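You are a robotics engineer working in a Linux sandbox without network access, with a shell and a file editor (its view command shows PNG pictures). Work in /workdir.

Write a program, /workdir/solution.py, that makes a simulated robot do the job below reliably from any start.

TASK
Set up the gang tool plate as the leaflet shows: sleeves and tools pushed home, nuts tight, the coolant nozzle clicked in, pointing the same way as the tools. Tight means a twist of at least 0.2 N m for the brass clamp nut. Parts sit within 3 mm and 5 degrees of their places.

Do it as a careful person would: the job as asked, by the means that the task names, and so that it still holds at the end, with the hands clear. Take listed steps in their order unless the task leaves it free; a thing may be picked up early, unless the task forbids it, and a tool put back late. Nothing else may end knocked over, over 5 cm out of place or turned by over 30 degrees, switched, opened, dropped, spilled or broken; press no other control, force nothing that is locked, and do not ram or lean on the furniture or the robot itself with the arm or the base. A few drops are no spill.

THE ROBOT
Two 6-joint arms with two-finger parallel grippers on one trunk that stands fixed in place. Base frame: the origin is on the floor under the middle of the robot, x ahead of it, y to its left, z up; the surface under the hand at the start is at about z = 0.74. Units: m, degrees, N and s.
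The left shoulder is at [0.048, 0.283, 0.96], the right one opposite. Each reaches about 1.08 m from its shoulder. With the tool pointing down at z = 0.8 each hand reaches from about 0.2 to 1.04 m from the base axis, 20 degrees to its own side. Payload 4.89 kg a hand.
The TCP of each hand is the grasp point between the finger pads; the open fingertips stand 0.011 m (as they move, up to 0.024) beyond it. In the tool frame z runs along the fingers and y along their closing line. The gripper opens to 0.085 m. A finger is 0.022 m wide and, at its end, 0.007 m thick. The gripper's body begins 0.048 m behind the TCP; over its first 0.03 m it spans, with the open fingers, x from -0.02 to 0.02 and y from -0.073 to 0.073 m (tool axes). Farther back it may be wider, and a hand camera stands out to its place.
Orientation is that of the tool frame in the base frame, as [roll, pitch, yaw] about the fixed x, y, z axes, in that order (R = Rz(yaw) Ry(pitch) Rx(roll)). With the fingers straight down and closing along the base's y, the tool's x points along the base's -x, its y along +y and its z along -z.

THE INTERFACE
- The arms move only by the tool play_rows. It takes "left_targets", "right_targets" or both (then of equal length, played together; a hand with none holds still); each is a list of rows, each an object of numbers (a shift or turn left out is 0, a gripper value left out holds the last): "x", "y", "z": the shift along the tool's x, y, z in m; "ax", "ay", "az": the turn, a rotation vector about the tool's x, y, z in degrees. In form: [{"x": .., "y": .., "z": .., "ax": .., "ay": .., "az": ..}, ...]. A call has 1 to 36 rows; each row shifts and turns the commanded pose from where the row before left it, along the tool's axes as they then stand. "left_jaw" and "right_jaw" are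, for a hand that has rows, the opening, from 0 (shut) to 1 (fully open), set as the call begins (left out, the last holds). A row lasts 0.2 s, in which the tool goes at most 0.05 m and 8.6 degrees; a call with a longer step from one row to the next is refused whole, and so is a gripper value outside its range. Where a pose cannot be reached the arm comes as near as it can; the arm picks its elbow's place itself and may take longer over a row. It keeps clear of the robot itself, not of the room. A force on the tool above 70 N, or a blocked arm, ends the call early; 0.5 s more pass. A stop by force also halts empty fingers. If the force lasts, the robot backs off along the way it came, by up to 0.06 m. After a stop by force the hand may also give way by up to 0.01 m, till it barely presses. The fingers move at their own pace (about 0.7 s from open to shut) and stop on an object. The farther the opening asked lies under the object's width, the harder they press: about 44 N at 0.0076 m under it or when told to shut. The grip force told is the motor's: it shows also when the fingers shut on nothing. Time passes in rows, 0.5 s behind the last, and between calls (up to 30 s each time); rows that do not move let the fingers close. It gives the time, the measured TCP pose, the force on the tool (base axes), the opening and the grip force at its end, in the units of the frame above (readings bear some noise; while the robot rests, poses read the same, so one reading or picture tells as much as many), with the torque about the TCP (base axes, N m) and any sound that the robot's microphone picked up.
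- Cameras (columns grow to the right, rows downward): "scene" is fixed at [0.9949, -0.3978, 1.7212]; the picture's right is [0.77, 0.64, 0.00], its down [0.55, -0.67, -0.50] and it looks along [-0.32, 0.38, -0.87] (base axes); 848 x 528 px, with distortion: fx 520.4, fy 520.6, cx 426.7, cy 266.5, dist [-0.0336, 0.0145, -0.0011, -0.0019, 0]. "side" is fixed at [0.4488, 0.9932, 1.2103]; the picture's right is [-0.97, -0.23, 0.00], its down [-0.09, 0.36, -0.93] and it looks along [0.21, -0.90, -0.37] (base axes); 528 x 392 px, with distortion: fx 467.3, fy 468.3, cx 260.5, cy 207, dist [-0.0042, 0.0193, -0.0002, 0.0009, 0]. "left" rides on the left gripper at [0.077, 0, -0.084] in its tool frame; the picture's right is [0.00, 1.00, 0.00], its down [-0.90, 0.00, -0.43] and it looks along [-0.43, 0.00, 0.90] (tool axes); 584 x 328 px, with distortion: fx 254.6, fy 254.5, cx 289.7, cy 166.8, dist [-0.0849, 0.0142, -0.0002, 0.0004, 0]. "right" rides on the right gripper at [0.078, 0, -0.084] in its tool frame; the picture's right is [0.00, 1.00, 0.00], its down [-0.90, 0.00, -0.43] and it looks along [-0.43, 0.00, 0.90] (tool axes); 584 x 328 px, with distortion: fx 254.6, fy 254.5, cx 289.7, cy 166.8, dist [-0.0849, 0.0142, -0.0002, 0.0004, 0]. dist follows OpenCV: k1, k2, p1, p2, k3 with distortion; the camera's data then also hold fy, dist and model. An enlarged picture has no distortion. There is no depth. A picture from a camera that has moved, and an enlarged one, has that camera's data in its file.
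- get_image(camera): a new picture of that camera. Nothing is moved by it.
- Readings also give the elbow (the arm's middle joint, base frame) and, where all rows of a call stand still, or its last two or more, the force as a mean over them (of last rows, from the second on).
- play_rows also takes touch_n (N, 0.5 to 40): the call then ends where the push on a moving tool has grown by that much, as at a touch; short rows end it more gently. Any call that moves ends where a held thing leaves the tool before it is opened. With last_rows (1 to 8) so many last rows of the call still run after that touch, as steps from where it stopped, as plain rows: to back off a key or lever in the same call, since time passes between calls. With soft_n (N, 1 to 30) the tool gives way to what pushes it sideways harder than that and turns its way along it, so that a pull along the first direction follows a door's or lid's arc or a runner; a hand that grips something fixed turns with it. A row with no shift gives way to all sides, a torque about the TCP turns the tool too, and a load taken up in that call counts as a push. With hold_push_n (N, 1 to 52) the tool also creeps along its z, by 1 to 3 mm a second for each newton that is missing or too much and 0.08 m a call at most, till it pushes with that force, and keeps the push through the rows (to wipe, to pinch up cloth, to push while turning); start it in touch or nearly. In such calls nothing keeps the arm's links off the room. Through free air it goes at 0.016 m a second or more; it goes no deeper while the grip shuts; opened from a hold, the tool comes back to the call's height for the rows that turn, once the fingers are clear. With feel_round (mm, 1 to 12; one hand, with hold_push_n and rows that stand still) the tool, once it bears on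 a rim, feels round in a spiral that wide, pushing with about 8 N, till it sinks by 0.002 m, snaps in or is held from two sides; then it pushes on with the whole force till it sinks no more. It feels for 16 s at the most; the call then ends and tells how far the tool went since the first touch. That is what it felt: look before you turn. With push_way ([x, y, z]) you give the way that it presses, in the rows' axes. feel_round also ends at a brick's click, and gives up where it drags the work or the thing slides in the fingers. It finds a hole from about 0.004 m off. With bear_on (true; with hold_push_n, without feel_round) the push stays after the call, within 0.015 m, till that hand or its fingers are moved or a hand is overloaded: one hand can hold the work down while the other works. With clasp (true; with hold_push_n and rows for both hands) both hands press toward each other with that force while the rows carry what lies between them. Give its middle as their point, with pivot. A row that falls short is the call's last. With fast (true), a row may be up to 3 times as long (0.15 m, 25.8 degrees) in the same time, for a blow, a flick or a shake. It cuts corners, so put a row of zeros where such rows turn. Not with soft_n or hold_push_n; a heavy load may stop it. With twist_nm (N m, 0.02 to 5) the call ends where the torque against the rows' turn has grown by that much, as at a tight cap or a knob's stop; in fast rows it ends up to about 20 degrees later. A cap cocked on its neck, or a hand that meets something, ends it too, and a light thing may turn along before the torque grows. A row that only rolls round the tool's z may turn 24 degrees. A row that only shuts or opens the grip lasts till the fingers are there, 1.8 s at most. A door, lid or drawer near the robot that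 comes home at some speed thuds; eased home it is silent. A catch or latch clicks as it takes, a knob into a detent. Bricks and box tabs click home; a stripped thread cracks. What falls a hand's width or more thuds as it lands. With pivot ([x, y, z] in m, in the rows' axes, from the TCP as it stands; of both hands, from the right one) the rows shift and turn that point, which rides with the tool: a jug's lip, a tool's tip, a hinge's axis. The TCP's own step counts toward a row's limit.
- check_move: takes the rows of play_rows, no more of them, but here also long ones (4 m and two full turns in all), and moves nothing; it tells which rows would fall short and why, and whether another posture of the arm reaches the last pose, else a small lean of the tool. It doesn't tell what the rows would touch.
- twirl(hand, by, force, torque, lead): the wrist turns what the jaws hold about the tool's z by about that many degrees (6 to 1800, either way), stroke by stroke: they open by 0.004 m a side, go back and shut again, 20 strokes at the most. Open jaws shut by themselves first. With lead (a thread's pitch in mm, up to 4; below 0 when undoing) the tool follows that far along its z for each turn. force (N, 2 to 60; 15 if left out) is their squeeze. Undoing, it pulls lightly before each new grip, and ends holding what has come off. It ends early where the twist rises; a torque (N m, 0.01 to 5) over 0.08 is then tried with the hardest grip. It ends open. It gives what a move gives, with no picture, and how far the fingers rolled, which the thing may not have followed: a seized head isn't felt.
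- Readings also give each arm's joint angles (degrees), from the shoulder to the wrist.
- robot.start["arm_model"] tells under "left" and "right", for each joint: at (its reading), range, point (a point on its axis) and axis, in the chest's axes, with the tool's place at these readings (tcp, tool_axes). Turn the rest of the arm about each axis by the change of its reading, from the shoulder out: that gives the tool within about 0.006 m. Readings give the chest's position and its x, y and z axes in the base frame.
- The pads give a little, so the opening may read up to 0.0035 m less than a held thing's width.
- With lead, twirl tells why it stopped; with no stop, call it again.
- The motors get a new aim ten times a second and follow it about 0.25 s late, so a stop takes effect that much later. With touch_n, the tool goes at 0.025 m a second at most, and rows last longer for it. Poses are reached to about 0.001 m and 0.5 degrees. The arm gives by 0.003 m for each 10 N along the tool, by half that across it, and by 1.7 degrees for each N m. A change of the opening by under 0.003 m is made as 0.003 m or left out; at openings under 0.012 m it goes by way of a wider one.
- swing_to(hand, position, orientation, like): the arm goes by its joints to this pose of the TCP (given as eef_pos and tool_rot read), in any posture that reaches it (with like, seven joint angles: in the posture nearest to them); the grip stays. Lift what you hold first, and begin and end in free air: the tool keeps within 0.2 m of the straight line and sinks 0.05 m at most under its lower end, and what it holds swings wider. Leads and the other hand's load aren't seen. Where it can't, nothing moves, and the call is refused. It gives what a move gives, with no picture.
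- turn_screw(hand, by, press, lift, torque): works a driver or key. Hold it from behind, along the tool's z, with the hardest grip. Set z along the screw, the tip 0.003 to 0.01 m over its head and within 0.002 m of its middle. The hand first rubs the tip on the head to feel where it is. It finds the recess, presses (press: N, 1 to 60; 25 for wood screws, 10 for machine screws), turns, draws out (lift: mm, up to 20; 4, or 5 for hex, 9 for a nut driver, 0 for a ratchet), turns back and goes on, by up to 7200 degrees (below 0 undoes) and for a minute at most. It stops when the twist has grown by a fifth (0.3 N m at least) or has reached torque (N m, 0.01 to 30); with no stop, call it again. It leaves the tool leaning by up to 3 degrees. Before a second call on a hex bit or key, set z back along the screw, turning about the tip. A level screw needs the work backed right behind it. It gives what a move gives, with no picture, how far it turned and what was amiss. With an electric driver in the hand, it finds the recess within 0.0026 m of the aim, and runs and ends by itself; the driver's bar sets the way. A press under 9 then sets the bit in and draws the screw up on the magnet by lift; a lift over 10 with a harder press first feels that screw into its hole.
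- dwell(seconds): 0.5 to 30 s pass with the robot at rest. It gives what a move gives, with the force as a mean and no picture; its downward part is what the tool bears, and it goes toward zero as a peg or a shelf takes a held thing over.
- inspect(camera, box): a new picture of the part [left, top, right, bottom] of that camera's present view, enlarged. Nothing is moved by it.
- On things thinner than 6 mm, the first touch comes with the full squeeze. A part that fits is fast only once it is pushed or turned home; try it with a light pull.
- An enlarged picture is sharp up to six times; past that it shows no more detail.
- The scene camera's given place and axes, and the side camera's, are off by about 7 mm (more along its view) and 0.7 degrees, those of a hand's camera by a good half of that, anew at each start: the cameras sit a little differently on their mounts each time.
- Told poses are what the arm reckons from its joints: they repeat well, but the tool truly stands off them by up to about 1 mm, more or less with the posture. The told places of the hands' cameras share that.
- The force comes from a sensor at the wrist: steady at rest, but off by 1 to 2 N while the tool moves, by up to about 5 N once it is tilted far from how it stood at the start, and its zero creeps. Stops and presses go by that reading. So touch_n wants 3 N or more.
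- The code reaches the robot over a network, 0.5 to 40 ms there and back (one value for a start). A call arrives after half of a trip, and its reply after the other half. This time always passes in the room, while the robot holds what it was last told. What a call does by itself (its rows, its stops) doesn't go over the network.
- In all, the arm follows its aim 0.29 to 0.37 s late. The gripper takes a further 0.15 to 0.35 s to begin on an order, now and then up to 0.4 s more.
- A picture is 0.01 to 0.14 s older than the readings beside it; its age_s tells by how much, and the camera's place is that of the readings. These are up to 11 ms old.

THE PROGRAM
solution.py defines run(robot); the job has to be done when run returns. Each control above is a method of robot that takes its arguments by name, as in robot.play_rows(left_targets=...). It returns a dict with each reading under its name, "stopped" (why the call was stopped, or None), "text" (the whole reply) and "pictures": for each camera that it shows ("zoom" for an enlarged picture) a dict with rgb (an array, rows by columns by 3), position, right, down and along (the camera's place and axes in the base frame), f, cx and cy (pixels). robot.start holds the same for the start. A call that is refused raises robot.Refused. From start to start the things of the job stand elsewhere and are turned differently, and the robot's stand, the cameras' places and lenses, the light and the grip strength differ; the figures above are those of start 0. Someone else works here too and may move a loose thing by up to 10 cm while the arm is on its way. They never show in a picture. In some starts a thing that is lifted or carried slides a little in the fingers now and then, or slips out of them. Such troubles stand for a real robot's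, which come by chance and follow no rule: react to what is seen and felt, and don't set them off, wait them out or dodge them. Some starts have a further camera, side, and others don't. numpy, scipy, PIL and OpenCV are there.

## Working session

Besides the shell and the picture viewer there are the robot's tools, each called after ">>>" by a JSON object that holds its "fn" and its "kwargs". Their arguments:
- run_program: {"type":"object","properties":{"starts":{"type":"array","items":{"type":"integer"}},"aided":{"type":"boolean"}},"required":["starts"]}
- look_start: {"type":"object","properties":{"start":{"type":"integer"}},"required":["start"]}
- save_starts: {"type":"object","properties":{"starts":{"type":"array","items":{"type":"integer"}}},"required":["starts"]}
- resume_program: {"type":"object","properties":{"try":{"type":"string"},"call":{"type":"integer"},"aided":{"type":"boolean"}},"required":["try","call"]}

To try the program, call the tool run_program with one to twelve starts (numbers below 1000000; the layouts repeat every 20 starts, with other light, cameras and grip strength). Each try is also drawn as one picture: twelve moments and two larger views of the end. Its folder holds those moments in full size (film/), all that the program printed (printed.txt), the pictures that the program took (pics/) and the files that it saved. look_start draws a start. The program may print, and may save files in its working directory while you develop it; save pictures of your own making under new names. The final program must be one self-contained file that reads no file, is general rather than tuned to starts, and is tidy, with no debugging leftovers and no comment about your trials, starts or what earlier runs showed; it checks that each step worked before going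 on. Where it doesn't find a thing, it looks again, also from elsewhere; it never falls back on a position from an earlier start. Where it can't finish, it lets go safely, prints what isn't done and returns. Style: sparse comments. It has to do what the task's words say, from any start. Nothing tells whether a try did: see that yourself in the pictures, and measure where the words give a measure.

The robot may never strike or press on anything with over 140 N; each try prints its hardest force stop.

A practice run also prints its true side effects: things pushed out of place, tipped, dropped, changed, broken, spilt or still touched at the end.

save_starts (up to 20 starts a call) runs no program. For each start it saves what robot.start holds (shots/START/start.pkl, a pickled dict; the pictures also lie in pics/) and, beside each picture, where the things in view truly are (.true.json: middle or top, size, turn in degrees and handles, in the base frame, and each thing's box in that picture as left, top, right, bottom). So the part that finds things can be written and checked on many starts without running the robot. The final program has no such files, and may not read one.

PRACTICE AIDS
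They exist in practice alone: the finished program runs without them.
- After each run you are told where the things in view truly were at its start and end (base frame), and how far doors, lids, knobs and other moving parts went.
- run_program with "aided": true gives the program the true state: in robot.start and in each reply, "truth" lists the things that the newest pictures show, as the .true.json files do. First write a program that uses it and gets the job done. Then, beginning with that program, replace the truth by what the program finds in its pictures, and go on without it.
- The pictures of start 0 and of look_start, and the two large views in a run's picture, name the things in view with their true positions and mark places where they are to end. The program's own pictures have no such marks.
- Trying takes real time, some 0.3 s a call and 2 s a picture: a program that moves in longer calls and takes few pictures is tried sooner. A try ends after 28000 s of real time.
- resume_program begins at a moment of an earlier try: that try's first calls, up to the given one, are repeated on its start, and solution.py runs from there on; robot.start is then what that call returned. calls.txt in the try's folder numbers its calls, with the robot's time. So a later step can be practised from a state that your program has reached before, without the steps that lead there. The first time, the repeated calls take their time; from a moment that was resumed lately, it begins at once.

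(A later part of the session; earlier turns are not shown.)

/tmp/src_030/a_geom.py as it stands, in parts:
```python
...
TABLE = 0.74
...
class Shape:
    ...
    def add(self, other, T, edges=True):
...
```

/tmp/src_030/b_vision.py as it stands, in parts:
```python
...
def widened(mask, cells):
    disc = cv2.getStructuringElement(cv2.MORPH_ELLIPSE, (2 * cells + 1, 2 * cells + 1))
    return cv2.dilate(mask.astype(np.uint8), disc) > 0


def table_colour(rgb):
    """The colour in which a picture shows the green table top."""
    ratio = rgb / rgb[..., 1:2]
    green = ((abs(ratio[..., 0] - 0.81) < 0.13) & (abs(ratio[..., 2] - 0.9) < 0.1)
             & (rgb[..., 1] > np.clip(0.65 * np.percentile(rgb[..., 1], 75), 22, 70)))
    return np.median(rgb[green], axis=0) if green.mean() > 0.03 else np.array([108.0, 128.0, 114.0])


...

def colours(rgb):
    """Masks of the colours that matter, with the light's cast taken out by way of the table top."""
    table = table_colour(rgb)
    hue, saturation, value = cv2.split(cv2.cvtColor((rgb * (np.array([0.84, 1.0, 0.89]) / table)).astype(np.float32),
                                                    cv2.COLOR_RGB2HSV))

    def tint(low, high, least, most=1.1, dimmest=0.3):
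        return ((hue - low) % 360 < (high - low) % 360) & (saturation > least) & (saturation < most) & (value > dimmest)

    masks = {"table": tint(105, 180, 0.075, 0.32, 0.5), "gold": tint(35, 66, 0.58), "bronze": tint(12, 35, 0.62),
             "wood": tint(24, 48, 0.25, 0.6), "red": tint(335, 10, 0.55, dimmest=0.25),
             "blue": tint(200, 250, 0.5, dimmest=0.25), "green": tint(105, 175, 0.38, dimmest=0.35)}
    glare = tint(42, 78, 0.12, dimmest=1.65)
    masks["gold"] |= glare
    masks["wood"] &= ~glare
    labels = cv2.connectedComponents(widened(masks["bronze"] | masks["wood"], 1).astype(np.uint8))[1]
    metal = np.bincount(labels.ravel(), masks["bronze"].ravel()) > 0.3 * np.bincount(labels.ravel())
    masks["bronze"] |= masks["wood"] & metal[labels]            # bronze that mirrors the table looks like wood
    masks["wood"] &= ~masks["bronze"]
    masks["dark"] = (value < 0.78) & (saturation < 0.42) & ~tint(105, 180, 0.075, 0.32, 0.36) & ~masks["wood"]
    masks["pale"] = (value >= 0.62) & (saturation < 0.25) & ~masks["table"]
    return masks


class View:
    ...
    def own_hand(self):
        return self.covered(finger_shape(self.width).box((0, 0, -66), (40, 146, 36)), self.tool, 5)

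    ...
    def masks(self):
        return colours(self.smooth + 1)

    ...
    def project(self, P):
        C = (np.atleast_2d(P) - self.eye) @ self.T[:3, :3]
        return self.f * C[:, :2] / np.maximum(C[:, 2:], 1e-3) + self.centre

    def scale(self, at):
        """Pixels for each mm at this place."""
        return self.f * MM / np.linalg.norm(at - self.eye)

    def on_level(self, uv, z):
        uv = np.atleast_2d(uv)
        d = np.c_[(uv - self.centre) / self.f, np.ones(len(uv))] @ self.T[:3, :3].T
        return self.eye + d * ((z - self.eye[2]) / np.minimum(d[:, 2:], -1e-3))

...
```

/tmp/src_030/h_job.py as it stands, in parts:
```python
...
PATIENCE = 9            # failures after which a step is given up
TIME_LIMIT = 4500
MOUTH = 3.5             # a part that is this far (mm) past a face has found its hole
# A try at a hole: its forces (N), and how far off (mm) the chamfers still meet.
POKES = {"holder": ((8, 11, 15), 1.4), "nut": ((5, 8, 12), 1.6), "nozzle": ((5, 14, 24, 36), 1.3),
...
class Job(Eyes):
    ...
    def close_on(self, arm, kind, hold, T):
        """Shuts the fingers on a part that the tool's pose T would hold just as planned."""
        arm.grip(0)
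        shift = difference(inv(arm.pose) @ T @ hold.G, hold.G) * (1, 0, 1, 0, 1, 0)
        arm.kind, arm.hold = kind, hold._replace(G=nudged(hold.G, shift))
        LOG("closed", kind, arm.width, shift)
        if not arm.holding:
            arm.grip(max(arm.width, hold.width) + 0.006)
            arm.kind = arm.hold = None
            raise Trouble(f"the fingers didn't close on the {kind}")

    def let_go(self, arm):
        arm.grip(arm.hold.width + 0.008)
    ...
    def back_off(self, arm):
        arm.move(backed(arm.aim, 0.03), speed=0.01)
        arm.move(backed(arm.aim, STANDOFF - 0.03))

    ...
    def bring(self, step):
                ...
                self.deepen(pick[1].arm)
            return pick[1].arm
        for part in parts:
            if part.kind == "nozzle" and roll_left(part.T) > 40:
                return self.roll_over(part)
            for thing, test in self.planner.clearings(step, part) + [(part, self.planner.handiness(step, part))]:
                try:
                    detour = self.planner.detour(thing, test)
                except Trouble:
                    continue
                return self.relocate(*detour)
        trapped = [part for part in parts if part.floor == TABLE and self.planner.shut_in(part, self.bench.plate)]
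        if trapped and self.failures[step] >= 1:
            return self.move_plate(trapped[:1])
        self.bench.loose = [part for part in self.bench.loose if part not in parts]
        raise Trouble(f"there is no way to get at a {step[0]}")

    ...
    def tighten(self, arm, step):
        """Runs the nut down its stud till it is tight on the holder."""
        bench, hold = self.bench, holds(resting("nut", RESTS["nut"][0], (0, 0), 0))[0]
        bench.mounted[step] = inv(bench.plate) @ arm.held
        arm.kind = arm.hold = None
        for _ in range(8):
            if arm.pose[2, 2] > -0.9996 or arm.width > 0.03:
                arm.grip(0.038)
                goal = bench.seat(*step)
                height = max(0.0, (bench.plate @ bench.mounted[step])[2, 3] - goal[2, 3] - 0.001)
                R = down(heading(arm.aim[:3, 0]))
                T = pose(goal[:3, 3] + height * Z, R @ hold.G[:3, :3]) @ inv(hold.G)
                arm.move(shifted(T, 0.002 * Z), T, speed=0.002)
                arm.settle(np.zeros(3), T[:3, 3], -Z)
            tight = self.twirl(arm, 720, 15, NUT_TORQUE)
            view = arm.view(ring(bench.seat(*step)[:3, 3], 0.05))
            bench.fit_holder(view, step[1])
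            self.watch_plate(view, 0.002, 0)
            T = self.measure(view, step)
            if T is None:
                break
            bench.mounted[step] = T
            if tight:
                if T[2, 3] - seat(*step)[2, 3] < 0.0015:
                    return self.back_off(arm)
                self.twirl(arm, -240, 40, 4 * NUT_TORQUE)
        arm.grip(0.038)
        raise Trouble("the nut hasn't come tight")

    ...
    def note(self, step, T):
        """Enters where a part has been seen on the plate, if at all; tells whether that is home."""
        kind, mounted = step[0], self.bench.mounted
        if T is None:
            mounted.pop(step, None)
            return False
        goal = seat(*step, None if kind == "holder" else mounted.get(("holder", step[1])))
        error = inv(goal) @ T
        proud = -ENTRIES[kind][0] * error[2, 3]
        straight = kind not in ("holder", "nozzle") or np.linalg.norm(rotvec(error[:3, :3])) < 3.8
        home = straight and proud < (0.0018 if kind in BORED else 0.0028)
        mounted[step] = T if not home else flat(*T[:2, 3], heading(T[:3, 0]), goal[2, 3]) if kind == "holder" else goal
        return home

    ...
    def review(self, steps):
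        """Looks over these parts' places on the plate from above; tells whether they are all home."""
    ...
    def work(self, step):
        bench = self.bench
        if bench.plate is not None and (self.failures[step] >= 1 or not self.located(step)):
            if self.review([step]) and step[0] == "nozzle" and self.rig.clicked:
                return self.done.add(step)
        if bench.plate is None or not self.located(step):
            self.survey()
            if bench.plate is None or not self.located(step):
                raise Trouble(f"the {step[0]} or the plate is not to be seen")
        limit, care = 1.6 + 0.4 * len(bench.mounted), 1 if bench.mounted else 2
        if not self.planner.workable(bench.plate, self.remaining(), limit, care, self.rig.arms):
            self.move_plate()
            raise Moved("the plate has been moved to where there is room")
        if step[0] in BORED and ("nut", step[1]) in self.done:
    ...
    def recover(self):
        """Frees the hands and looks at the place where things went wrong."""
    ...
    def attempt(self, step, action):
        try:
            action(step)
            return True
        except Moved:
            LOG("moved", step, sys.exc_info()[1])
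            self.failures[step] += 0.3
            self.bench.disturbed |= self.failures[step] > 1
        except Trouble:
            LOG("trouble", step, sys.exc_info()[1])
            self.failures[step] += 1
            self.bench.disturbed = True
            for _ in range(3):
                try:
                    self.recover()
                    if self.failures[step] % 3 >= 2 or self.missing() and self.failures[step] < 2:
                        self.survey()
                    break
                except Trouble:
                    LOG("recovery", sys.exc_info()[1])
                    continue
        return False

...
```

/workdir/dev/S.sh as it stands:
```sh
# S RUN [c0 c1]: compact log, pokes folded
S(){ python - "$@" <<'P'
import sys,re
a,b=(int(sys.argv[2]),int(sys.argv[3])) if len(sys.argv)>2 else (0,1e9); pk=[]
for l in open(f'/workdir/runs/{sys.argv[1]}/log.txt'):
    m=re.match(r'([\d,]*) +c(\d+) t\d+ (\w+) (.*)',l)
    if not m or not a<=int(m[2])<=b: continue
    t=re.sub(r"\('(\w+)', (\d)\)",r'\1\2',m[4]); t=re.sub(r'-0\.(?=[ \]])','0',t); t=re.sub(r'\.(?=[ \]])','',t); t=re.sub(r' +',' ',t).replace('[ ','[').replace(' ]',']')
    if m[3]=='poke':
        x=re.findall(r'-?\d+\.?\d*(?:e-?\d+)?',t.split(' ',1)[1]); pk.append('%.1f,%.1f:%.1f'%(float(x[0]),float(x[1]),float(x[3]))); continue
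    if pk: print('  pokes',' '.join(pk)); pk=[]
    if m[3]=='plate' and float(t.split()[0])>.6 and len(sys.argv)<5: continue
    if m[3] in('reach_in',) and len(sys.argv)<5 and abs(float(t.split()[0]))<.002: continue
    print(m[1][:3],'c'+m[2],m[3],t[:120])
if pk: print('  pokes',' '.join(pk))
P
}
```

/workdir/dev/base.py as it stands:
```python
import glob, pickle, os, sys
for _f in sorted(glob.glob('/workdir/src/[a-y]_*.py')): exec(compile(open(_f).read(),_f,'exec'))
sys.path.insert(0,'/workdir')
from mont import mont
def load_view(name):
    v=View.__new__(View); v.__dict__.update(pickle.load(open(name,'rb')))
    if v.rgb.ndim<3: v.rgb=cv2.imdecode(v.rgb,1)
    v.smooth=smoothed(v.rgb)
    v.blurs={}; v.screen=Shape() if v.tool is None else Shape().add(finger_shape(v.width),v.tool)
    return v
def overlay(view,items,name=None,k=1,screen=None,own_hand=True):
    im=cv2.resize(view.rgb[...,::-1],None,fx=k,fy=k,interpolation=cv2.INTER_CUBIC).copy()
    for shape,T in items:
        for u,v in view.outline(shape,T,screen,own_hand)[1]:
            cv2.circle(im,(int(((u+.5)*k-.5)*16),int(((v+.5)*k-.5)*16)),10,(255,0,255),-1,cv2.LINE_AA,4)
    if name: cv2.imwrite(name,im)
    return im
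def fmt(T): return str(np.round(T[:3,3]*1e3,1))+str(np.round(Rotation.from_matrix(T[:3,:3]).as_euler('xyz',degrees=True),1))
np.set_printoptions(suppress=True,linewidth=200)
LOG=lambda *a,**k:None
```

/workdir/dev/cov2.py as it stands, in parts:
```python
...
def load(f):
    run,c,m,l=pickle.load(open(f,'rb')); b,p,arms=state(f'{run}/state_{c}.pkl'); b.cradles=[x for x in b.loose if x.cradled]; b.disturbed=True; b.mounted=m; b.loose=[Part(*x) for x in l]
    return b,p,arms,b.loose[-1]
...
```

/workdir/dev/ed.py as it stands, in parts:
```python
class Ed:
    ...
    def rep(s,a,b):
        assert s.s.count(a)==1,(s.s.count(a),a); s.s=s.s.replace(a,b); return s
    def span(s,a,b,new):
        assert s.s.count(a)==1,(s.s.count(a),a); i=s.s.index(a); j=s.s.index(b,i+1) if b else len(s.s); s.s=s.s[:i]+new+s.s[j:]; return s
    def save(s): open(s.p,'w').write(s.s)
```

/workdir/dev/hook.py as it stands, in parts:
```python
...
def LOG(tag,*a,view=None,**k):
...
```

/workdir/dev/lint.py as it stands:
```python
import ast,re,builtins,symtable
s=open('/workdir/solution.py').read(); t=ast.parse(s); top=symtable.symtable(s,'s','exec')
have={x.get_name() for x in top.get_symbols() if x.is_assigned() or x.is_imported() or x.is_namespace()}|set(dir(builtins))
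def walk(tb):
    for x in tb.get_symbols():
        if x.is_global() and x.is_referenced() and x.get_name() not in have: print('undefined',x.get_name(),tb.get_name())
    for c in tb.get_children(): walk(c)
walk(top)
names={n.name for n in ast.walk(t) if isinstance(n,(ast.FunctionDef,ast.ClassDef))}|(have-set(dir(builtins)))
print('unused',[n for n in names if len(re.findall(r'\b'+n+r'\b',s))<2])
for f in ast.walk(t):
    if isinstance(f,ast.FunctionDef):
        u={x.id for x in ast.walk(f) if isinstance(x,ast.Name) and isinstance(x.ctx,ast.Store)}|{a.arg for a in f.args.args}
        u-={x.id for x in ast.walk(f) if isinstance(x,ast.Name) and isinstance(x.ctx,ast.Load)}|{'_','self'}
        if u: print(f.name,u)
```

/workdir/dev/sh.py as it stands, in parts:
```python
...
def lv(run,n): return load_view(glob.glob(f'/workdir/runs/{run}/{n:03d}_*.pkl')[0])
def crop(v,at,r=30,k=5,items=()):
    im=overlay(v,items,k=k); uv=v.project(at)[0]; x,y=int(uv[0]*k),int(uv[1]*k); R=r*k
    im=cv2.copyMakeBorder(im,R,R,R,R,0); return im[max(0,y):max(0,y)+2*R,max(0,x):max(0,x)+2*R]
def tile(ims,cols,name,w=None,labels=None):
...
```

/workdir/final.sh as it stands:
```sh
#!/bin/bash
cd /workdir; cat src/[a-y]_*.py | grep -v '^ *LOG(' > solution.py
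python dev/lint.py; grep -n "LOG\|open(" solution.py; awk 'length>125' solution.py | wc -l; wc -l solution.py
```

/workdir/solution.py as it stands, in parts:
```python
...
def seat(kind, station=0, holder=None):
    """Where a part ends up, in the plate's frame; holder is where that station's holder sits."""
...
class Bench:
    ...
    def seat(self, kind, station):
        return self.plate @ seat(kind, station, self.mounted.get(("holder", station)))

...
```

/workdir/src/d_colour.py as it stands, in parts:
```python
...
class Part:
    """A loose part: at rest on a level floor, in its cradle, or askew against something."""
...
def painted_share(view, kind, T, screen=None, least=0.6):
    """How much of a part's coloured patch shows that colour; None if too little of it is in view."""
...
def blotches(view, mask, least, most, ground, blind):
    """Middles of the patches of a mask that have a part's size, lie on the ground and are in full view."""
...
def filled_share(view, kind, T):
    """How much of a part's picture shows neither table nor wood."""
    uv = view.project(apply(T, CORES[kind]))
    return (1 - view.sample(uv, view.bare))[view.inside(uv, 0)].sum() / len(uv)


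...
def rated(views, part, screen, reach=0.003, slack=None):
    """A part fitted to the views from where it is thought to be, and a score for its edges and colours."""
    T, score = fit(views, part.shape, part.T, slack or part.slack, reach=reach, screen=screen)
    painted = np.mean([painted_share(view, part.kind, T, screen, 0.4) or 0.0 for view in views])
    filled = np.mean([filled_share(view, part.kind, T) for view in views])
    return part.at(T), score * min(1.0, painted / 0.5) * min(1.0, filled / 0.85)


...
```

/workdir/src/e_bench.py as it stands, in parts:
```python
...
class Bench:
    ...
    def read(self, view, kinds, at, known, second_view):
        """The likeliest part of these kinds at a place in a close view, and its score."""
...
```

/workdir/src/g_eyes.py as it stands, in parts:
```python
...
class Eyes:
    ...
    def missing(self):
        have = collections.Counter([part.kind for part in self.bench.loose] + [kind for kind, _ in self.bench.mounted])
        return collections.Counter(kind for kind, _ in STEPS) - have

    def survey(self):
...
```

View /workdir/v/a.png

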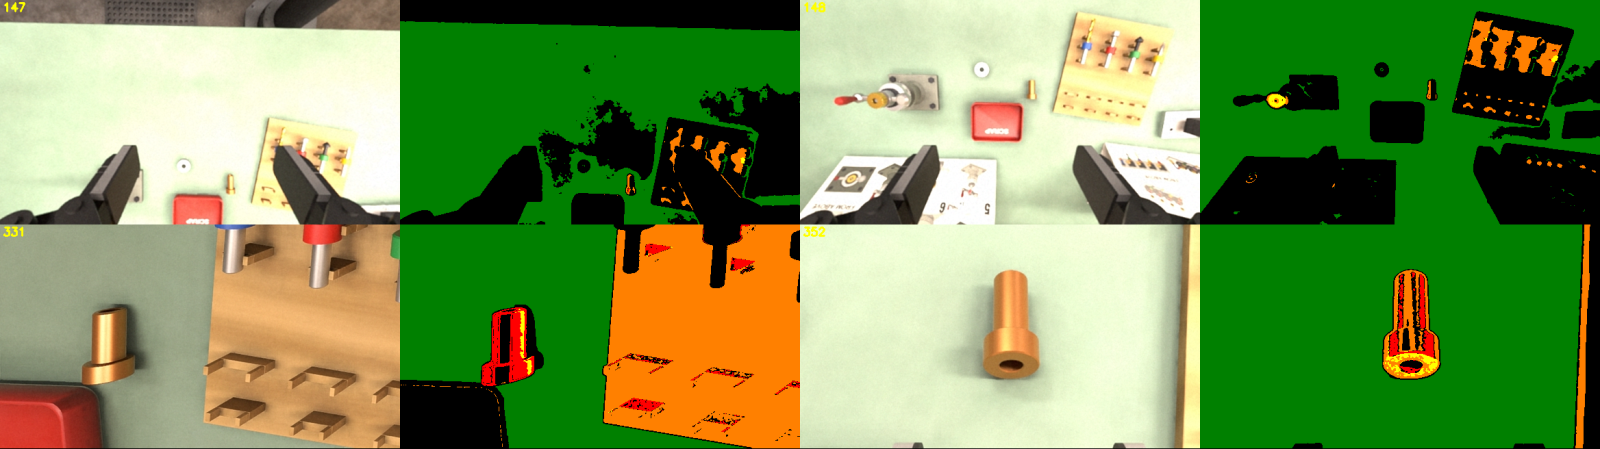

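```bash
cd /workdir && export OMP_NUM_THREADS=1; python - <<'E'
exec(open('/workdir/dev/ed.py').read())
e=Ed('b_vision.py')
e.rep('def colours(rgb):','def colours(rgb, scale):')
e.rep('''    masks["wood"] &= ~masks["bronze"]
''','''    warm = tint(12, 66, 0.25) | glare
    labels = cv2.connectedComponents(widened(warm, 2 + int(scale)).astype(np.uint8))[1]
    size, inner, reddish, around = (np.bincount(labels.ravel(), mask.ravel())
                                    for mask in (labels >= 0, warm, tint(12, 38, 0.4), masks["table"]))
    lone = warm & ((inner < 1600 * scale ** 2) & (around > 0.4 * (size - inner)))[labels]       # too small to be wood
    masks["bronze"] |= lone & (reddish > 0.2 * inner)[labels]
    masks["gold"] |= lone & masks["wood"] & (reddish < 0.1 * inner)[labels] & (saturation > 0.5)
    masks["wood"] &= ~masks["bronze"] & ~lone
''')
e.rep('return colours(self.smooth + 1)','return colours(self.smooth + 1, self.scale(self.on_level(self.size / 2, TABLE)[0]))')
e.save()
E
cat > /tmp/tc.py <<'E'
exec(open('/workdir/dev/sh.py').read())
old={}; exec(open('/tmp/src_030/a_geom.py').read()+open('/tmp/src_030/b_vision.py').read(),old)
import random; random.seed(1)
def both(v,fn):
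    out=[]
    for new in (0,1):
        for k in ('masks','bare'): v.__dict__.pop(k,None)
        if not new: v.masks=old['colours'](v.smooth+1)
        out.append(fn(v))
    return out
res=collections.defaultdict(list)
for f in sorted(glob.glob('/workdir/runs/0[23][04568]_*/*_identify.pkl')):
    if int(f[14:17])<24: continue
    a=pickle.load(open(f,'rb'))['extra']['args']
    if not a[2] or a[3]<0.35: continue
    kind,T,floor,cr=a[2]
    if kind not in('sleeve','nut','yellow') or (cr or kind=='nut') and random.random()>.15: continue
    v=load_view(f); r=both(v,lambda v:(painted_share(v,kind,T,None,.3) or 0,filled_share(v,kind,T)))
    res[kind,cr].append(np.ravel(r))
for k,r in res.items():
    r=np.array(r); print(k,len(r),'painted p2,p10',np.percentile(r[:,0],(2,10)).round(2),np.percentile(r[:,2],(2,10)).round(2),'filled',np.percentile(r[:,1],(2,10)).round(2),np.percentile(r[:,3],(2,10)).round(2),'worst change',(r[:,2:]-r[:,:2]).min(0).round(2))
def cands(v,colour='bronze',sizes=(5,20)):
    blind=v.own_hand.copy(); blind[:2]=blind[-2:]=True; blind[:,:2]=blind[:,-2:]=True
    return list(blotches(v,v.masks[colour]&~v.own_hand,*sizes,v.bare>0,widened(blind,2)))
for run,ns,at in (('030_start118',range(141,166),(.69,-.425)),('030_start118',range(355,380),(.645,-.426)),('028_start95',range(80,92),(.766,-.165))):
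    c=np.zeros(2,int)
    for n in ns:
        v=lv(run,n); c+=[any(np.linalg.norm(p[:2]-at)<.03 for p in x) for x in both(v,cands)]
    print(run,c)
ims=[]; tot=np.zeros(4,int)
for d in sorted(glob.glob('/workdir/runs/030_*')):
    for f in sorted(glob.glob(d+'/*_wide.pkl'))[:12]:
        v=load_view(f)
        for j,(col,sz) in enumerate((('bronze',(5,20)),('gold',(4,19)))):
            o,n=both(v,lambda v:cands(v,col,sz)); tot[2*j:2*j+2]+=len(o),len(n)
            for p in n:
                if all(np.linalg.norm(p-q)>.02 for q in o): ims.append(crop(v,p,30,2))
print(tot,len(ims)); tile(ims[:48],12,'/workdir/v/a.png')
E
time python /tmp/tc.py
```

```text
('nut', False) 60 painted p2,p10 [0.54 0.57] [0.55 0.6 ] filled [0.89 0.94] [0.93 0.99] worst change [0. 0.]
('sleeve', True) 58 painted p2,p10 [0.74 0.79] [0.74 0.79] filled [1. 1.] [1. 1.] worst change [0. 0.]
('sleeve', False) 69 painted p2,p10 [0.69 0.81] [0.73 0.84] filled [0.94 1.  ] [0.97 1.  ] worst change [0. 0.]
('yellow', False) 13 painted p2,p10 [0.72 0.74] [0.72 0.74] filled [0.74 0.79] [0.74 0.79] worst change [0. 0.]
('yellow', True) 16 painted p2,p10 [0.84 0.86] [0.84 0.86] filled [0.85 0.86] [0.85 0.86] worst change [0. 0.]
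030_start118 [0 0]
030_start118 [0 0]
028_start95 [2 3]
[182 182 360 363] 3
real	0m41.757s
user	0m37.024s
sys	0m1.244s
```

View /workdir/v/a.png

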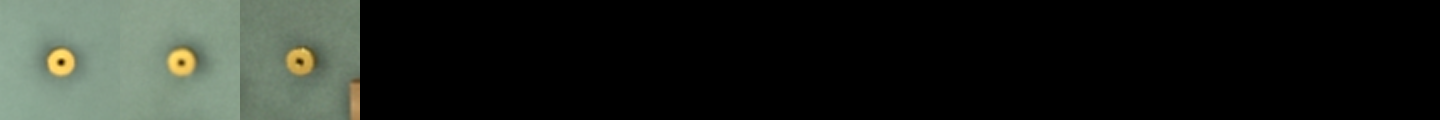

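```bash
cd /workdir && export OMP_NUM_THREADS=1; cat > /tmp/t118.py <<'E'
exec(open('/workdir/dev/sh.py').read())
ims=[];lab=[]
for n,at in ((148,(.695,-.425)),(149,(.695,-.425)),(362,(.648,-.426)),(361,(.648,-.426)),(352,(.648,-.426))):
    v=lv('030_start118',n); at=np.r_[at,.75]
    m=np.zeros(v.rgb.shape,np.uint8); m[v.masks['wood']]=(0,128,255); m[v.masks['gold']]=(0,255,255); m[v.masks['bronze']]=(0,0,255); m[v.masks['table']]=(0,128,0)
    H=cv2.cvtColor(((v.smooth+1)*(np.array([0.84,1,0.89])/table_colour(v.smooth+1))).astype(np.float32),cv2.COLOR_RGB2HSV)
    u,w=v.project(at)[0].astype(int); r=int(45*v.scale(at))
    for im in (v.rgb[...,::-1],m): ims.append(cv2.resize(np.ascontiguousarray(im[max(0,w-r):w+r,u-r:u+r]),(160,160),interpolation=cv2.INTER_NEAREST))
    if n in(148,362): print(n,v.scale(at)); print(H[w-3,u-9:u+10].T.round(2))
tile(ims,10,'/workdir/v/a.png')
E
python /tmp/t118.py
```

```text
148 0.5679467020838618
[[140.8  141.03 138.68 121.23  77.64  44.38  35.72  35.46  42.21  60.71  76.62  79.91  74.35  60.53  52.66  62.67  97.   128.46 136.48]
 [  0.14   0.14   0.13   0.1    0.14   0.27   0.48   0.57   0.47   0.31   0.27   0.27   0.28   0.3    0.3    0.2    0.13   0.12   0.14]
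 [  0.77   0.72   0.67   0.63   0.59   0.57   0.6    0.69   0.83   0.95   1.06   1.07   1.04   0.92   0.84   0.81   0.87   0.91   0.93]]
362 0.5693386236779611
[[142.94 141.32 132.06  93.39  48.71  36.2   34.98  40.49  53.75  67.83  67.28  54.48  44.08  41.84  52.31  93.68 131.62 138.46 138.87]
 [  0.14   0.14   0.13   0.13   0.24   0.46   0.57   0.52   0.41   0.37   0.37   0.4    0.45   0.39   0.23   0.13   0.13   0.15   0.15]
 [  0.75   0.7    0.66   0.62   0.59   0.62   0.71   0.86   0.98   1.07   1.07   1.01   0.95   0.87   0.83   0.9    0.96   0.98   1.  ]]
```

View /workdir/v/a.png

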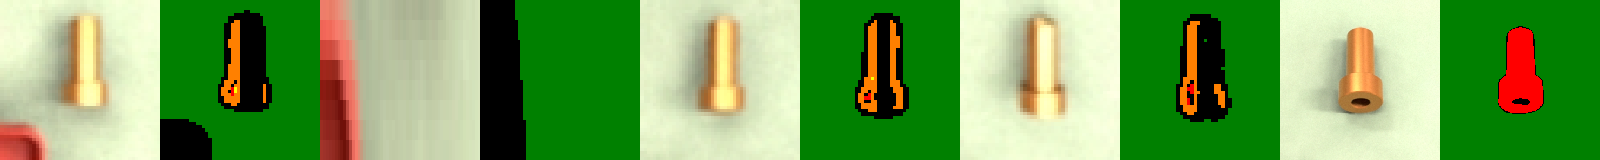

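```bash
cd /workdir && export OMP_NUM_THREADS=1; python - <<'E'
exec(open('/workdir/dev/ed.py').read())
e=Ed('b_vision.py')
e.span('''    warm = tint(12, 66, 0.25) | glare''','''    masks["dark"]''','''    warm = tint(12, 88, 0.2) | glare
    labels = cv2.connectedComponents(widened(warm, 3 + int(scale)).astype(np.uint8))[1]
    rim, inner, reddish, around = (np.bincount(labels.ravel(), mask.ravel())
                                   for mask in (~warm, warm, tint(12, 39, 0.4), masks["table"]))
    lone = warm & ((inner < 1900 * scale ** 2) & (around > 0.45 * rim))[labels]         # too small to be wood
    masks["bronze"] |= lone & (reddish > 0.08 * inner)[labels]
    masks["gold"] |= lone & masks["wood"] & (reddish < 0.1 * inner)[labels] & (saturation > 0.5)
    masks["wood"] &= ~masks["bronze"] & ~lone
''')
e.save()
E
python /tmp/tc.py
```

```text
('nut', False) 60 painted p2,p10 [0.54 0.57] [0.55 0.63] filled [0.89 0.94] [1. 1.] worst change [0. 0.]
('sleeve', True) 58 painted p2,p10 [0.74 0.79] [0.74 0.79] filled [1. 1.] [1. 1.] worst change [0. 0.]
('sleeve', False) 69 painted p2,p10 [0.69 0.81] [0.73 0.84] filled [0.94 1.  ] [0.97 1.  ] worst change [0. 0.]
('yellow', False) 13 painted p2,p10 [0.72 0.74] [0.77 0.8 ] filled [0.74 0.79] [0.84 0.84] worst change [0. 0.]
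('yellow', True) 16 painted p2,p10 [0.84 0.86] [0.84 0.86] filled [0.85 0.86] [0.85 0.86] worst change [0. 0.]
030_start118 [0 5]
030_start118 [0 7]
028_start95 [2 4]
[182 240 360 365] 66
```

View /workdir/v/a.png

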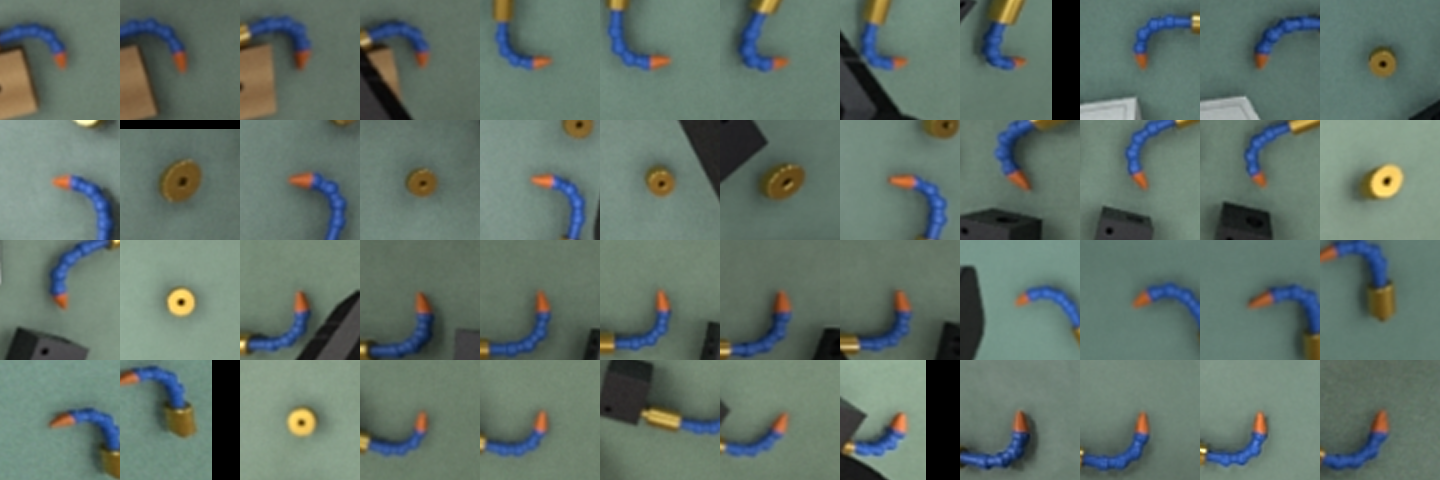

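```bash
cd /workdir && export OMP_NUM_THREADS=1; python - <<'E'
exec(open('/workdir/dev/ed.py').read())
e=Ed('b_vision.py')
e.span('''    rim, inner, reddish, around =''','''    masks["dark"]''','''    rim, size, reddish, golden, around = (np.bincount(labels.ravel(), mask.ravel())
                                          for mask in (~warm, warm, tint(12, 39, 0.4), masks["gold"], masks["table"]))
    small = (size > 350 * scale ** 2) & (size < 1900 * scale ** 2)
    lone = warm & (small & (around > 0.45 * rim))[labels]       # metal, however washed out its colour is
    masks["bronze"] |= lone & ((reddish > 0.08 * size) & (golden < 0.3 * size))[labels]
    masks["gold"] |= lone & masks["wood"] & ~masks["bronze"] & (saturation > 0.5)
    masks["wood"] &= ~masks["bronze"] & ~lone
''')
e.save()
E
python /tmp/tc.py; cat > /tmp/t2.py <<'E'
exec(open('/workdir/dev/sh.py').read())
v=lv('030_start118',352); a=v.extra['args'][2]; print(rated([v],Part(*a),None)[1])
for r,n in (('025_start41',133),('028_start95',79),('025_start54',68)):
    v=lv(r,n); print(painted_share(v,*v.extra['args'][:2]))
E
python /tmp/t2.py
```

```text
('nut', False) 60 painted p2,p10 [0.54 0.57] [0.55 0.63] filled [0.89 0.94] [1. 1.] worst change [0. 0.]
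('sleeve', True) 58 painted p2,p10 [0.74 0.79] [0.74 0.79] filled [1. 1.] [1. 1.] worst change [0. 0.]
('sleeve', False) 69 painted p2,p10 [0.69 0.81] [0.72 0.83] filled [0.94 1.  ] [0.97 1.  ] worst change [0. 0.]
('yellow', False) 13 painted p2,p10 [0.72 0.74] [0.77 0.8 ] filled [0.74 0.79] [0.84 0.84] worst change [0. 0.]
('yellow', True) 16 painted p2,p10 [0.84 0.86] [0.84 0.86] filled [0.85 0.86] [0.85 0.86] worst change [0. 0.]
030_start118 [0 5]
030_start118 [0 7]
028_start95 [2 4]
[182 182 360 365] 8
0.7296295047527405
0.59430426
0.9780361
0.783797
```

View /workdir/v/a.png

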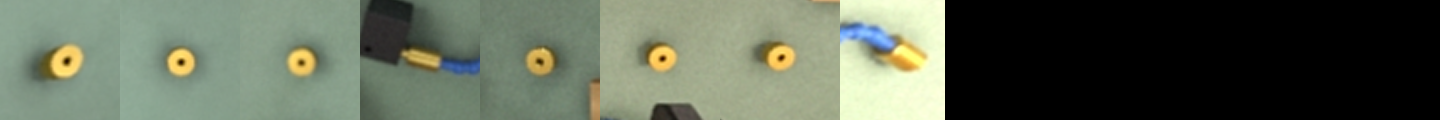

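```bash
cd /workdir && . dev/S.sh; for s in 100 104 105 113 119; do echo == $s; S 030_start$s | grep -E " (trouble|moved|recovery|gone|survey|detour|plate_move|lifted|carried) " | cut -c1-100; done; for s in 100 101 102 104 105 107 111 113 114 115 119; do echo -n "$s "; S 030_start$s | grep "measure nozzle" | tail -1; done
```

```text
== 100
018 c59 survey {} [757.9 13.4 740][0 0 70.5] [895.9 129.8 740][0 0 0.3] [962 -789.8 740][0 0 0.4]
 c693 detour nozzle left [624.7 423.7 766][-180 0 -155.4] [525.2 426.5 766.5][179.6 -0.1 -114.3]
 c713 moved nozzle0 something has been laid somewhere else
 c713 detour roll left [531.2 440.1 762.7][-180 -58 -114.3]
 c727 moved nozzle0 something has been laid somewhere else
 c731 moved nozzle0 the nozzle lies differently
== 104
018 c59 survey {} [655.5 -7 740][0 0 -174.8] [878.7 159.1 740][0 0 5.9] [908.8 -674 740][0 0 1.8]
 c157 trouble holder3 the holder has slipped out of the fingers
 c166 detour holder right [620.3 89.3 772.4][180 30 -6] [553.3 170.2 765.6][180 -59.6 150]
 c189 moved holder3 something has been laid somewhere else
 c200 moved holder3 the holder lies differently
 c209 moved holder3 the holder isn't where it was
068 c237 survey {} [655.8 -8.3 740][0 0 -174.8] [878.4 159 740][0 0 6] [908.6 -673.3 740][0 0 1.8]
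== 105
018 c59 survey {} [682.6 -73.4 740][0 0 100.2] [841.8 -184.5 740][0 0 2.1] [818.4 -848.2 740][0 0 -1
 c59 plate_move left [685 -75 740][0 0 70.2] []
 c69 lifted [-0.4 0.4 -25.1] [-0.4 1.1 1.2][-0.1 0.3 0]
 c70 carried None [0.7 0.4 -25.2]
 c75 moved holder0 the plate has been moved to where there is room
 c599 trouble nut2 the nut has slipped out of the fingers
 c655 detour nut left [542.1 111.4 765.5][-180 -45 74.4] [530.3 129 765.8][180 45 165]
 c676 moved nut3 something has been laid somewhere else
== 113
018 c59 survey {'nut': 1} [788.7 -24.7 740][0 0 177.7] [1006.4 105.7 740][0 0 -1.1] [962.2 -711.4 74
031 c90 survey {} [788.7 -24.9 740][0 0 177.7] [1007.5 105.5 740][0 0 -0.6] [961.9 -717.7 740][0 0 -
 c90 plate_move left [710 0 740][0 0 -167.3] []
 c101 lifted [0.3 0.2 -22.2] [-0.8 0.7 1][0.2 0 -0.1]
 c102 carried None [0.3 -0.2 -24.7]
 c107 moved holder0 the plate has been moved to where there is room
 c152 trouble holder0 the holder isn't home
 c157 trouble holder0 there is no room to take hold of the holder
056 c184 survey {} [709.8 -0.3 740][0 0 -167.2] [1006 105.7 740][0 0 -1.1] [961.7 -705.3 740][0 0 -1
 c288 detour nut left [789 77.7 769][179.9 -0.1 120] [720 200 769.1][179.9 0 -180]
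 c308 moved sleeve0 something has been laid somewhere else
 c448 trouble sleeve3 the sleeve has slipped out of the fingers
 c856 trouble nut3 the nut has slipped out of the fingers
 c865 detour nut left [643.9 296.1 764.9][-180 -45 -180] [604.3 300 765.5][-180 45.2 179.9]
 c879 trouble nut3 the fingers met something on their way in
218 c909 survey {} [710.1 -0.8 740][0 0 -167] [1006.4 106.4 740][0 0 -1.1] [963.3 -709.3 740][0 0 -2
 c911 detour nut right [628.9 295.5 767.3][179 9.8 -178.2] [617.8 297.6 772][-180 12.4 -135]
 c936 moved nut3 something has been laid somewhere else
 c938 detour nut right [626.6 288.6 764.9][180 -45 120] [606.7 292.3 765.5][180 45 -150]
 c963 moved nut3 something has been laid somewhere else
 c966 detour nut left [634.8 308.6 765.5][-180 -45 -150] [604.7 300 765.8][180 45 180]
 c989 moved nut3 something has been laid somewhere else
 c1048 detour nozzle left [994.2 391 766.9][180 15 -106.9] [762.2 340 766.9][179.9 14.8 -120]
 c1071 moved nozzle0 something has been laid somewhere else
== 119
018 c59 survey {} [806.7 -62 740][0 0 -92.9] [964.3 -119.9 740][0 0 -3.4] [903.7 -849.1 740][0 0 -2.
 c135 trouble holder2 the holder has slipped out of the fingers
 c169 detour holder left [660.4 165.2 775.8][-179.5 30 142.5] [631.8 131.8 767.8][180 -60.2 -150]
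 c194 moved holder3 something has been laid somewhere else
 c201 moved holder3 the holder lies differently
 c201 detour holder right [618.9 134 767.2][180 -45 -59.8] [623.6 118.8 767.2][180 45 -60]
 c221 moved holder3 something has been laid somewhere else
 c730 detour nut left [773.3 232.1 769][179.9 0 -180] [620 225 769.1][180 0 -180]
 c751 moved nut3 something has been laid somewhere else
 c813 detour nozzle right [712.6 108.3 767.6][180 0 -103.7] [750.8 144.3 767.3][-179.4 -0.8 -30]
 c833 moved nozzle0 something has been laid somewhere else
100 222 c775 measure nozzle0 1 0.812 [0.4 0 0.4][-1 -1.1 0.5]
101 240 c808 measure nozzle0 0.928 0.793 [-0.2 0.1 -0.3][0 -0.1 1.2]
102 219 c734 measure nozzle0 0.961 0.79 [0.2 0 0.9][-1 -0.7 0.7]
104 250 c836 measure nozzle0 0.775 0.747 [-0.1 0.2 0.5][-0.3 0.7 2.4]
105 228 c776 measure nozzle0 0.748 0.789 [-0.1 0.1 0.4][-0.1 0.6 0.2]
107 221 c724 measure nozzle0 0.797 0.74 [0 0 -0.6][-0.5 -0.7 -0.3]
111 223 c746 measure nozzle0 0.966 0.775 [0 0.1 0.3][-0.2 -0.9 0.7]
113 306 c1112 measure nozzle0 0.959 0.791 [-0.2 -0.1 -0.5][-0.3 -0.5 0.8]
114 222 c825 measure nozzle0 0.621 0.798 [0.2 -0.1 -0.5][0.9 0.2 0.9]
115 223 c783 measure nozzle0 0.887 0.712 [0.1 0 -0.8][0.8 0.1 1]
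119 241 c874 measure nozzle0 0.937 0.772 [0 -0.1 0.2][1 0.2 1.1]
```

```bash
cd /workdir && . dev/S.sh; S 030_start113 108 190 | grep -v identify | cut -c1-260
```

```text
048 c113 near holder 0.952 [0.4 -0.1 0.1][-0.1 0 0]
 c120 closed holder 0.04 [-0.3 0 0.1][0 -0.1 0]
049 c124 held holder 0.536 [0.1 -0.1 0.1][0 -0.1 0]
  pokes -0.4,-0.9:5.2
 c131 push holder0 10 [-0.6 -0.5 37.8][0.1 0.2 -0.3] [0.6 0.2 -2.5] False
 c134 push holder0 16 [-0.6 -0.5 37.8][0.1 0.2 -0.2] [0.8 -0.3 -1.2] False
 c137 push holder0 22 [-0.7 -0.4 37.4][-0.3 0.2 -0.3] [1.1 -0.4 -2.2] False
 c140 push holder0 28 [-0.9 -0.6 36.8][-0.3 0.2 -0.3] [1.8 -0.2 -2.2] False
 c143 push holder0 34 [-1.1 -0.6 36.3][-0.2 0.4 -0.2] [-0.7 1 -1] False
 c146 push holder0 40 [-1 -0.5 33][-0.1 0.5 -0.3] [3.2 1.6 -7.5] False
051 c152 plate 0.516 [-7.1 -1 0][0 0 0]
052 c152 measure holder0 0.282 0.741 [0 0 27][-0.1 0.1 -0.1]
 c152 trouble holder0 the holder isn't home
055 c157 measure holder0 0.843 0.983 [0 0 0.4][-0.1 0 0.1]
 c157 trouble holder0 there is no room to take hold of the holder
056 c184 survey {} [709.8 -0.3 740][0 0 -167.2] [1006 105.7 740][0 0 -1.1] [961.7 -705.3 740][0 0 -1.8]
069 c186 measure holder0 0.802 0.986 [-0.1 -0.2 0.8][0 0 -0.1]
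```

```bash
cd /workdir && export OMP_NUM_THREADS=1; python - <<'E'
exec(open('/workdir/dev/ed.py').read())
e=Ed('h_job.py')
e.rep('''            if self.review([step]) and step[0] == "nozzle" and self.rig.clicked:
                return self.done.add(step)
''','''            sight_will_do = {"holder": True, "nut": False, "nozzle": self.rig.clicked}.get(step[0], self.failures[step] >= 3)
            if self.review([step]) and sight_will_do:
                return self.done.add(step)
'''.replace('sight_will_do','by_sight'))
e.rep('''        except Trouble:
            LOG("trouble"''','''        except SETBACKS:
            LOG("trouble"''')
e.span('''                try:
                    self.recover()''','''        return False

    def run''','''                with contextlib.suppress(*SETBACKS):
                    LOG("recovery")
                    self.recover()
                    if self.failures[step] % 3 >= 2 or self.missing() and self.failures[step] < 2:
                        self.survey()
                    break
''')
e.rep('''TIME_LIMIT = 4500
''','''TIME_LIMIT = 4500
SETBACKS = (Trouble, ValueError, IndexError, cv2.error)         # a picture may leave a fit nothing to work on
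''')
e.save()
E
./mk.sh; (python dev/mock.py 18 7 0.004 0.015 > /tmp/m1.txt 2>&1 &  python dev/mock.py 9 8 0.004 0.015 > /tmp/m2.txt 2>&1; wait); tail -n 3 /tmp/m1.txt /tmp/m2.txt | cut -c1-300; grep -h " trouble " v/mock18/log.txt v/mock9/log.txt | cut -c1-120
```

```text
2695 solution.py
==> /tmp/m1.txt <==
The gang tool plate is set up.
calls 702 t 1158.400000000009 real 223 fail {'red0': 2, 'stage': 0.5, 'nut0': 1}
layout 18 on 17 {}

==> /tmp/m2.txt <==
The gang tool plate is set up.
calls 798 t 1234.8000000000193 real 300 fail {'sle0': 1, 'blu2': 1, 'gre3': 1.3, 'stage': 1.0, 'nut3': 0.3, 'noz0': 1.3}
layout 9 on 17 {}
    c317 t257 trouble ('red', 0) the red has slipped out of the fingers
    c339 t275 trouble ('red', 0) the red has slipped out of the fingers
    c515 t428 trouble ('nut', 0) the nut has slipped out of the fingers
    c205 t149 trouble ('sleeve', 0) the sleeve has slipped out of the fingers
    c418 t339 trouble ('blue', 2) the blue has slipped out of the fingers
    c478 t394 trouble ('green', 3) the green has slipped out of the fingers
    c721 t1177 trouble ('nozzle', 0) the nozzle has slipped out of the fingers
```

```bash
cd /workdir && export OMP_NUM_THREADS=1; (python dev/mock.py 3 9 0.004 0.015 > /tmp/m1.txt 2>&1 &  python dev/mock.py 16 10 0.004 0.015 > /tmp/m2.txt 2>&1; wait); tail -n 3 /tmp/m1.txt /tmp/m2.txt | cut -c1-300; grep -h " trouble " v/mock3/log.txt v/mock16/log.txt | cut -c1-120; ./final.sh; rm -rf /tmp/src_031; cp -r src /tmp/src_031; cp solution.py /tmp/final_031.py; grep -n "#" solution.py | grep -v "# ---" | cut -d'#' -f2-
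```

```text
==> /tmp/m1.txt <==
Not done: nut 1, nut 2, nut 3, nut 4, nozzle 1
calls 836 t 4743.99999999993 real 233 fail {'hol0': 0.3, 'sle1': 1, 'stage': 0.5, 'nut0': 6}
layout 3 on 13 {}

==> /tmp/m2.txt <==
The gang tool plate is set up.
calls 758 t 1221.000000000016 real 286 fail {'hol0': 0.3, 'sle1': 1, 'sle3': 0.6, 'stage': 0.5, 'nut1': 1, 'nut3': 1.3}
layout 16 on 17 {}
    c236 t175 trouble ('sleeve', 1) the sleeve has slipped out of the fingers
    c529 t1130 trouble ('nut', 0) the nut hasn't come tight
    c579 t1844 trouble ('nut', 0) the nut hasn't come tight
    c655 t2577 trouble ('nut', 0) the nut hasn't come tight
    c705 t3292 trouble ('nut', 0) the nut hasn't come tight
    c755 t4007 trouble ('nut', 0) the nut hasn't come tight
    c831 t4740 trouble ('nut', 0) the nut hasn't come tight
    c247 t192 trouble ('sleeve', 1) the sleeve has slipped out of the fingers
    c562 t633 trouble ('nut', 1) the nut has slipped out of the fingers
    c673 t1004 trouble ('nut', 3) the nut has slipped out of the fingers
unused []
0
2606 solution.py
 point, tangent, two face normals, rounding
 cylinder walls, outlined anew for each view
 (frame, half sizes, is round)
 Plate: x runs from T1 to the nozzle's port, the tools point along -y.
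 Sleeves and tools: the origin is at the shoulder, z is the way that they are pushed in.
 these slide into a level bore
 Nozzle: the origin is under the brass body, z is up the body, the jet points along x.
 Easel: the origin is the middle of the leaflet's lower edge, x points behind it.
 The ways in which a part can lie on a level support, the usual one first.
 bronze that mirrors the table looks like wood
 metal, however washed out its colour is
 the force that is read in free air
 what the hand holds, and how
 Each kind's coloured patch (mm): colour, middle, least and most half-width, how far the middle may be misjudged.
 (kind, station): pose on the plate
 the parts as they lay in them
 whether parts may have fallen or been knocked
 the camera's tilt is about the pads
 carried this far over the table, a thing passes over all parts
 the hand looks at a part from this far back
 a cradle's posts keep the fingers this far from a full grip
 Where a part is gripped (mm): the place along its z, its width there, how far the fingertips reach past.
 the nozzle is taken here where its body can't be got at
 the nozzle is rolled this far at the most, and topples on from there
 How a part goes in: the way along its z, over what length (mm), and its point that enters first (mm).
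 G: the part's pose in the tool's frame
 after failures, other grips get their turn
 failures after which a step is given up
 a picture may leave a fit nothing to work on
 a part that is this far (mm) past a face has found its hole
 A try at a hole: its forces (N), and how far off (mm) the chamfers still meet.
 where holes have lain, for each arm
 where picks keep failing, another place may do
 the tool's collar pushes the sleeve
```

```bash
cd /workdir && . dev/S.sh; S ../v/mock3 470 545 v | grep -v identify | cut -c1-150 | head -40
```

```text
128 c471 plate 0.704 [0.2 0.1 0][0 0 0]
129 c471 measure sleeve3 0.787 0.997 [0 -0.1 0.1][0.1 0 0]
130 c471 measure green3 0.72 1 [0 0 -0.2][0.2 0.2 0]
 c471 pick nut0 left 0.0168
131 c475 glance 30.1
133 c480 near nut 0.986 [-0.7 0.2 1.5][-0.1 -0.4 0]
 c483 reach_in 9.6e-06 None
 c484 closed nut 0.0243 [0 0 0][0 0 0]
134 c488 held nut 0.954 [0.2 0 0][0 -0.1 0]
135 c488 plate 0.855 [-0.3 0.6 0][0 0 -0.1]
  pokes 0.1,-0.2:6.0
 c493 twirl  [659.4 265.1 830.4][180 -0.1 174.2] 0.037
136 c494 plate 0.643 [-0.3 -0.1 0][0 0 0]
137 c494 measure nut0 0.883 0.979 [-0.1 0 5.1][0 -0.1 0]
 c497 twirl  [659.2 265.3 827.2][180 0 174.2] 0.037
138 c498 plate 0.677 [0 0.1 0][0 0 0.1]
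139 c498 measure nut0 0.938 0.977 [-0.1 0 3.2][0.1 -0.1 0]
 c501 twirl  the twist at the wrist rose to the torque asked for [659 265.2 825.5][180 0 174.2] 0.037
140 c502 plate 0.664 [0 0 0][0 0 0.1]
141 c502 measure nut0 0.954 0.977 [-0.1 0 1.5][0.1 -0.1 0]
 c503 twirl  [659 265.2 826.2][180 0 174.2] 0.037
 c506 twirl  the twist at the wrist rose to the torque asked for [658.9 265.1 824.9][180 0 174.2] 0.037
142 c507 plate 0.721 [0 0.1 0][0 0 0]
143 c507 measure nut0 0.944 0.977 [-0.1 0 1.6][0.1 -0.1 0]
 c508 twirl  [658.9 265.1 825.6][180 0 174.2] 0.037
 c511 twirl  the twist at the wrist rose to the torque asked for [658.9 265.2 825][180 0 174.2] 0.037
144 c512 plate 0.695 [-0.1 0.1 0][0 0 0]
145 c512 measure nut0 0.916 0.977 [-0.1 0 1.8][0.1 -0.1 0]
 c513 twirl  [658.9 265.2 825.7][180 0 174.2] 0.037
 c516 twirl  the twist at the wrist rose to the torque asked for [658.6 265.3 825.2][180 0 174.2] 0.037
146 c517 plate 0.679 [-0.1 0.1 0][0 0 0]
147 c517 measure nut0 0.893 0.978 [-0.1 0 2][0.1 -0.1 0]
 c518 twirl  [658.6 265.3 825.9][180 0 174.2] 0.037
 c521 twirl  the twist at the wrist rose to the torque asked for [658.5 265.2 825.4][180 0 174.2] 0.037
148 c522 plate 0.646 [0 0.1 0][0 0 0.1]
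149 c522 measure nut0 0.922 0.977 [-0.1 0.1 2.1][0 -0.1 0]
 c523 twirl  [658.5 265.2 826.1][180 0 174.2] 0.037
 c526 twirl  the twist at the wrist rose to the torque asked for [658.3 265.3 825.5][180 0 174.2] 0.037
150 c527 plate 0.637 [0 0 0][0 0 0.1]
151 c527 measure nut0 0.841 0.977 [-0.1 0.1 2.3][0 0 0]
```

```bash
cd /workdir && export OMP_NUM_THREADS=1; grep -h calibrate v/mock3/log.txt v/mock16/log.txt; python - <<'E'
import re,glob,numpy as np
z=[]
for f in glob.glob('/workdir/runs/0[23][0568]_*/log.txt'):
    on=False
    for l in open(f):
        if 'rose to the torque' in l: on=True
        elif on and ' measure ' in l: z.append(float(re.search(r'\[([^\]]*)\]',l)[1].split()[2])); on=False
print(len(z),np.percentile(z,(0,1,10,50,90,99,100)))
exec(open('/workdir/dev/ed.py').read())
e=Ed('h_job.py')
e.rep('''        arm.kind = arm.hold = None
        for _ in range(8):
''','''        arm.kind = arm.hold = None
        gap = 0.0015
        for _ in range(8):
''')
e.rep('''                if T[2, 3] - seat(*step)[2, 3] < 0.0015:
                    return self.back_off(arm)
''','''                if T[2, 3] - seat(*step)[2, 3] < gap:
                    return self.back_off(arm)
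                gap = 0.0028
''')
e.save()
E
./mk.sh; python dev/mock.py 3 9 0.004 0.015 2>&1 | tail -n 3;  ./final.sh; rm -rf /tmp/src_031; cp -r src /tmp/src_031; cp solution.py /tmp/final_031.py
```

```text
    c8 t3 calibrate left None
    c15 t5 calibrate left None
    c22 t7 calibrate left None
    c30 t11 calibrate right None
    c37 t13 calibrate right None
    c44 t15 calibrate right None
    c8 t3 calibrate left None
    c15 t5 calibrate left None
    c22 t7 calibrate left None
    c30 t11 calibrate right None
    c37 t13 calibrate right None
    c44 t15 calibrate right None
170 [-1.1   -1.1   -0.6    0.     0.9    1.493  1.7  ]
2697 solution.py
The gang tool plate is set up.
calls 853 t 1307.2000000000498 real 316 fail {'hol0': 0.3, 'sle1': 1, 'stage': 0.5, 'noz0': 3.7}
layout 3 on 17 {'hit c755': 2, 'hit c756': 1, 'hit c757': 1, 'hit c758': 1, 'hit c759': 1, 'rim nozzle': 14}
unused []
0
2608 solution.py
```

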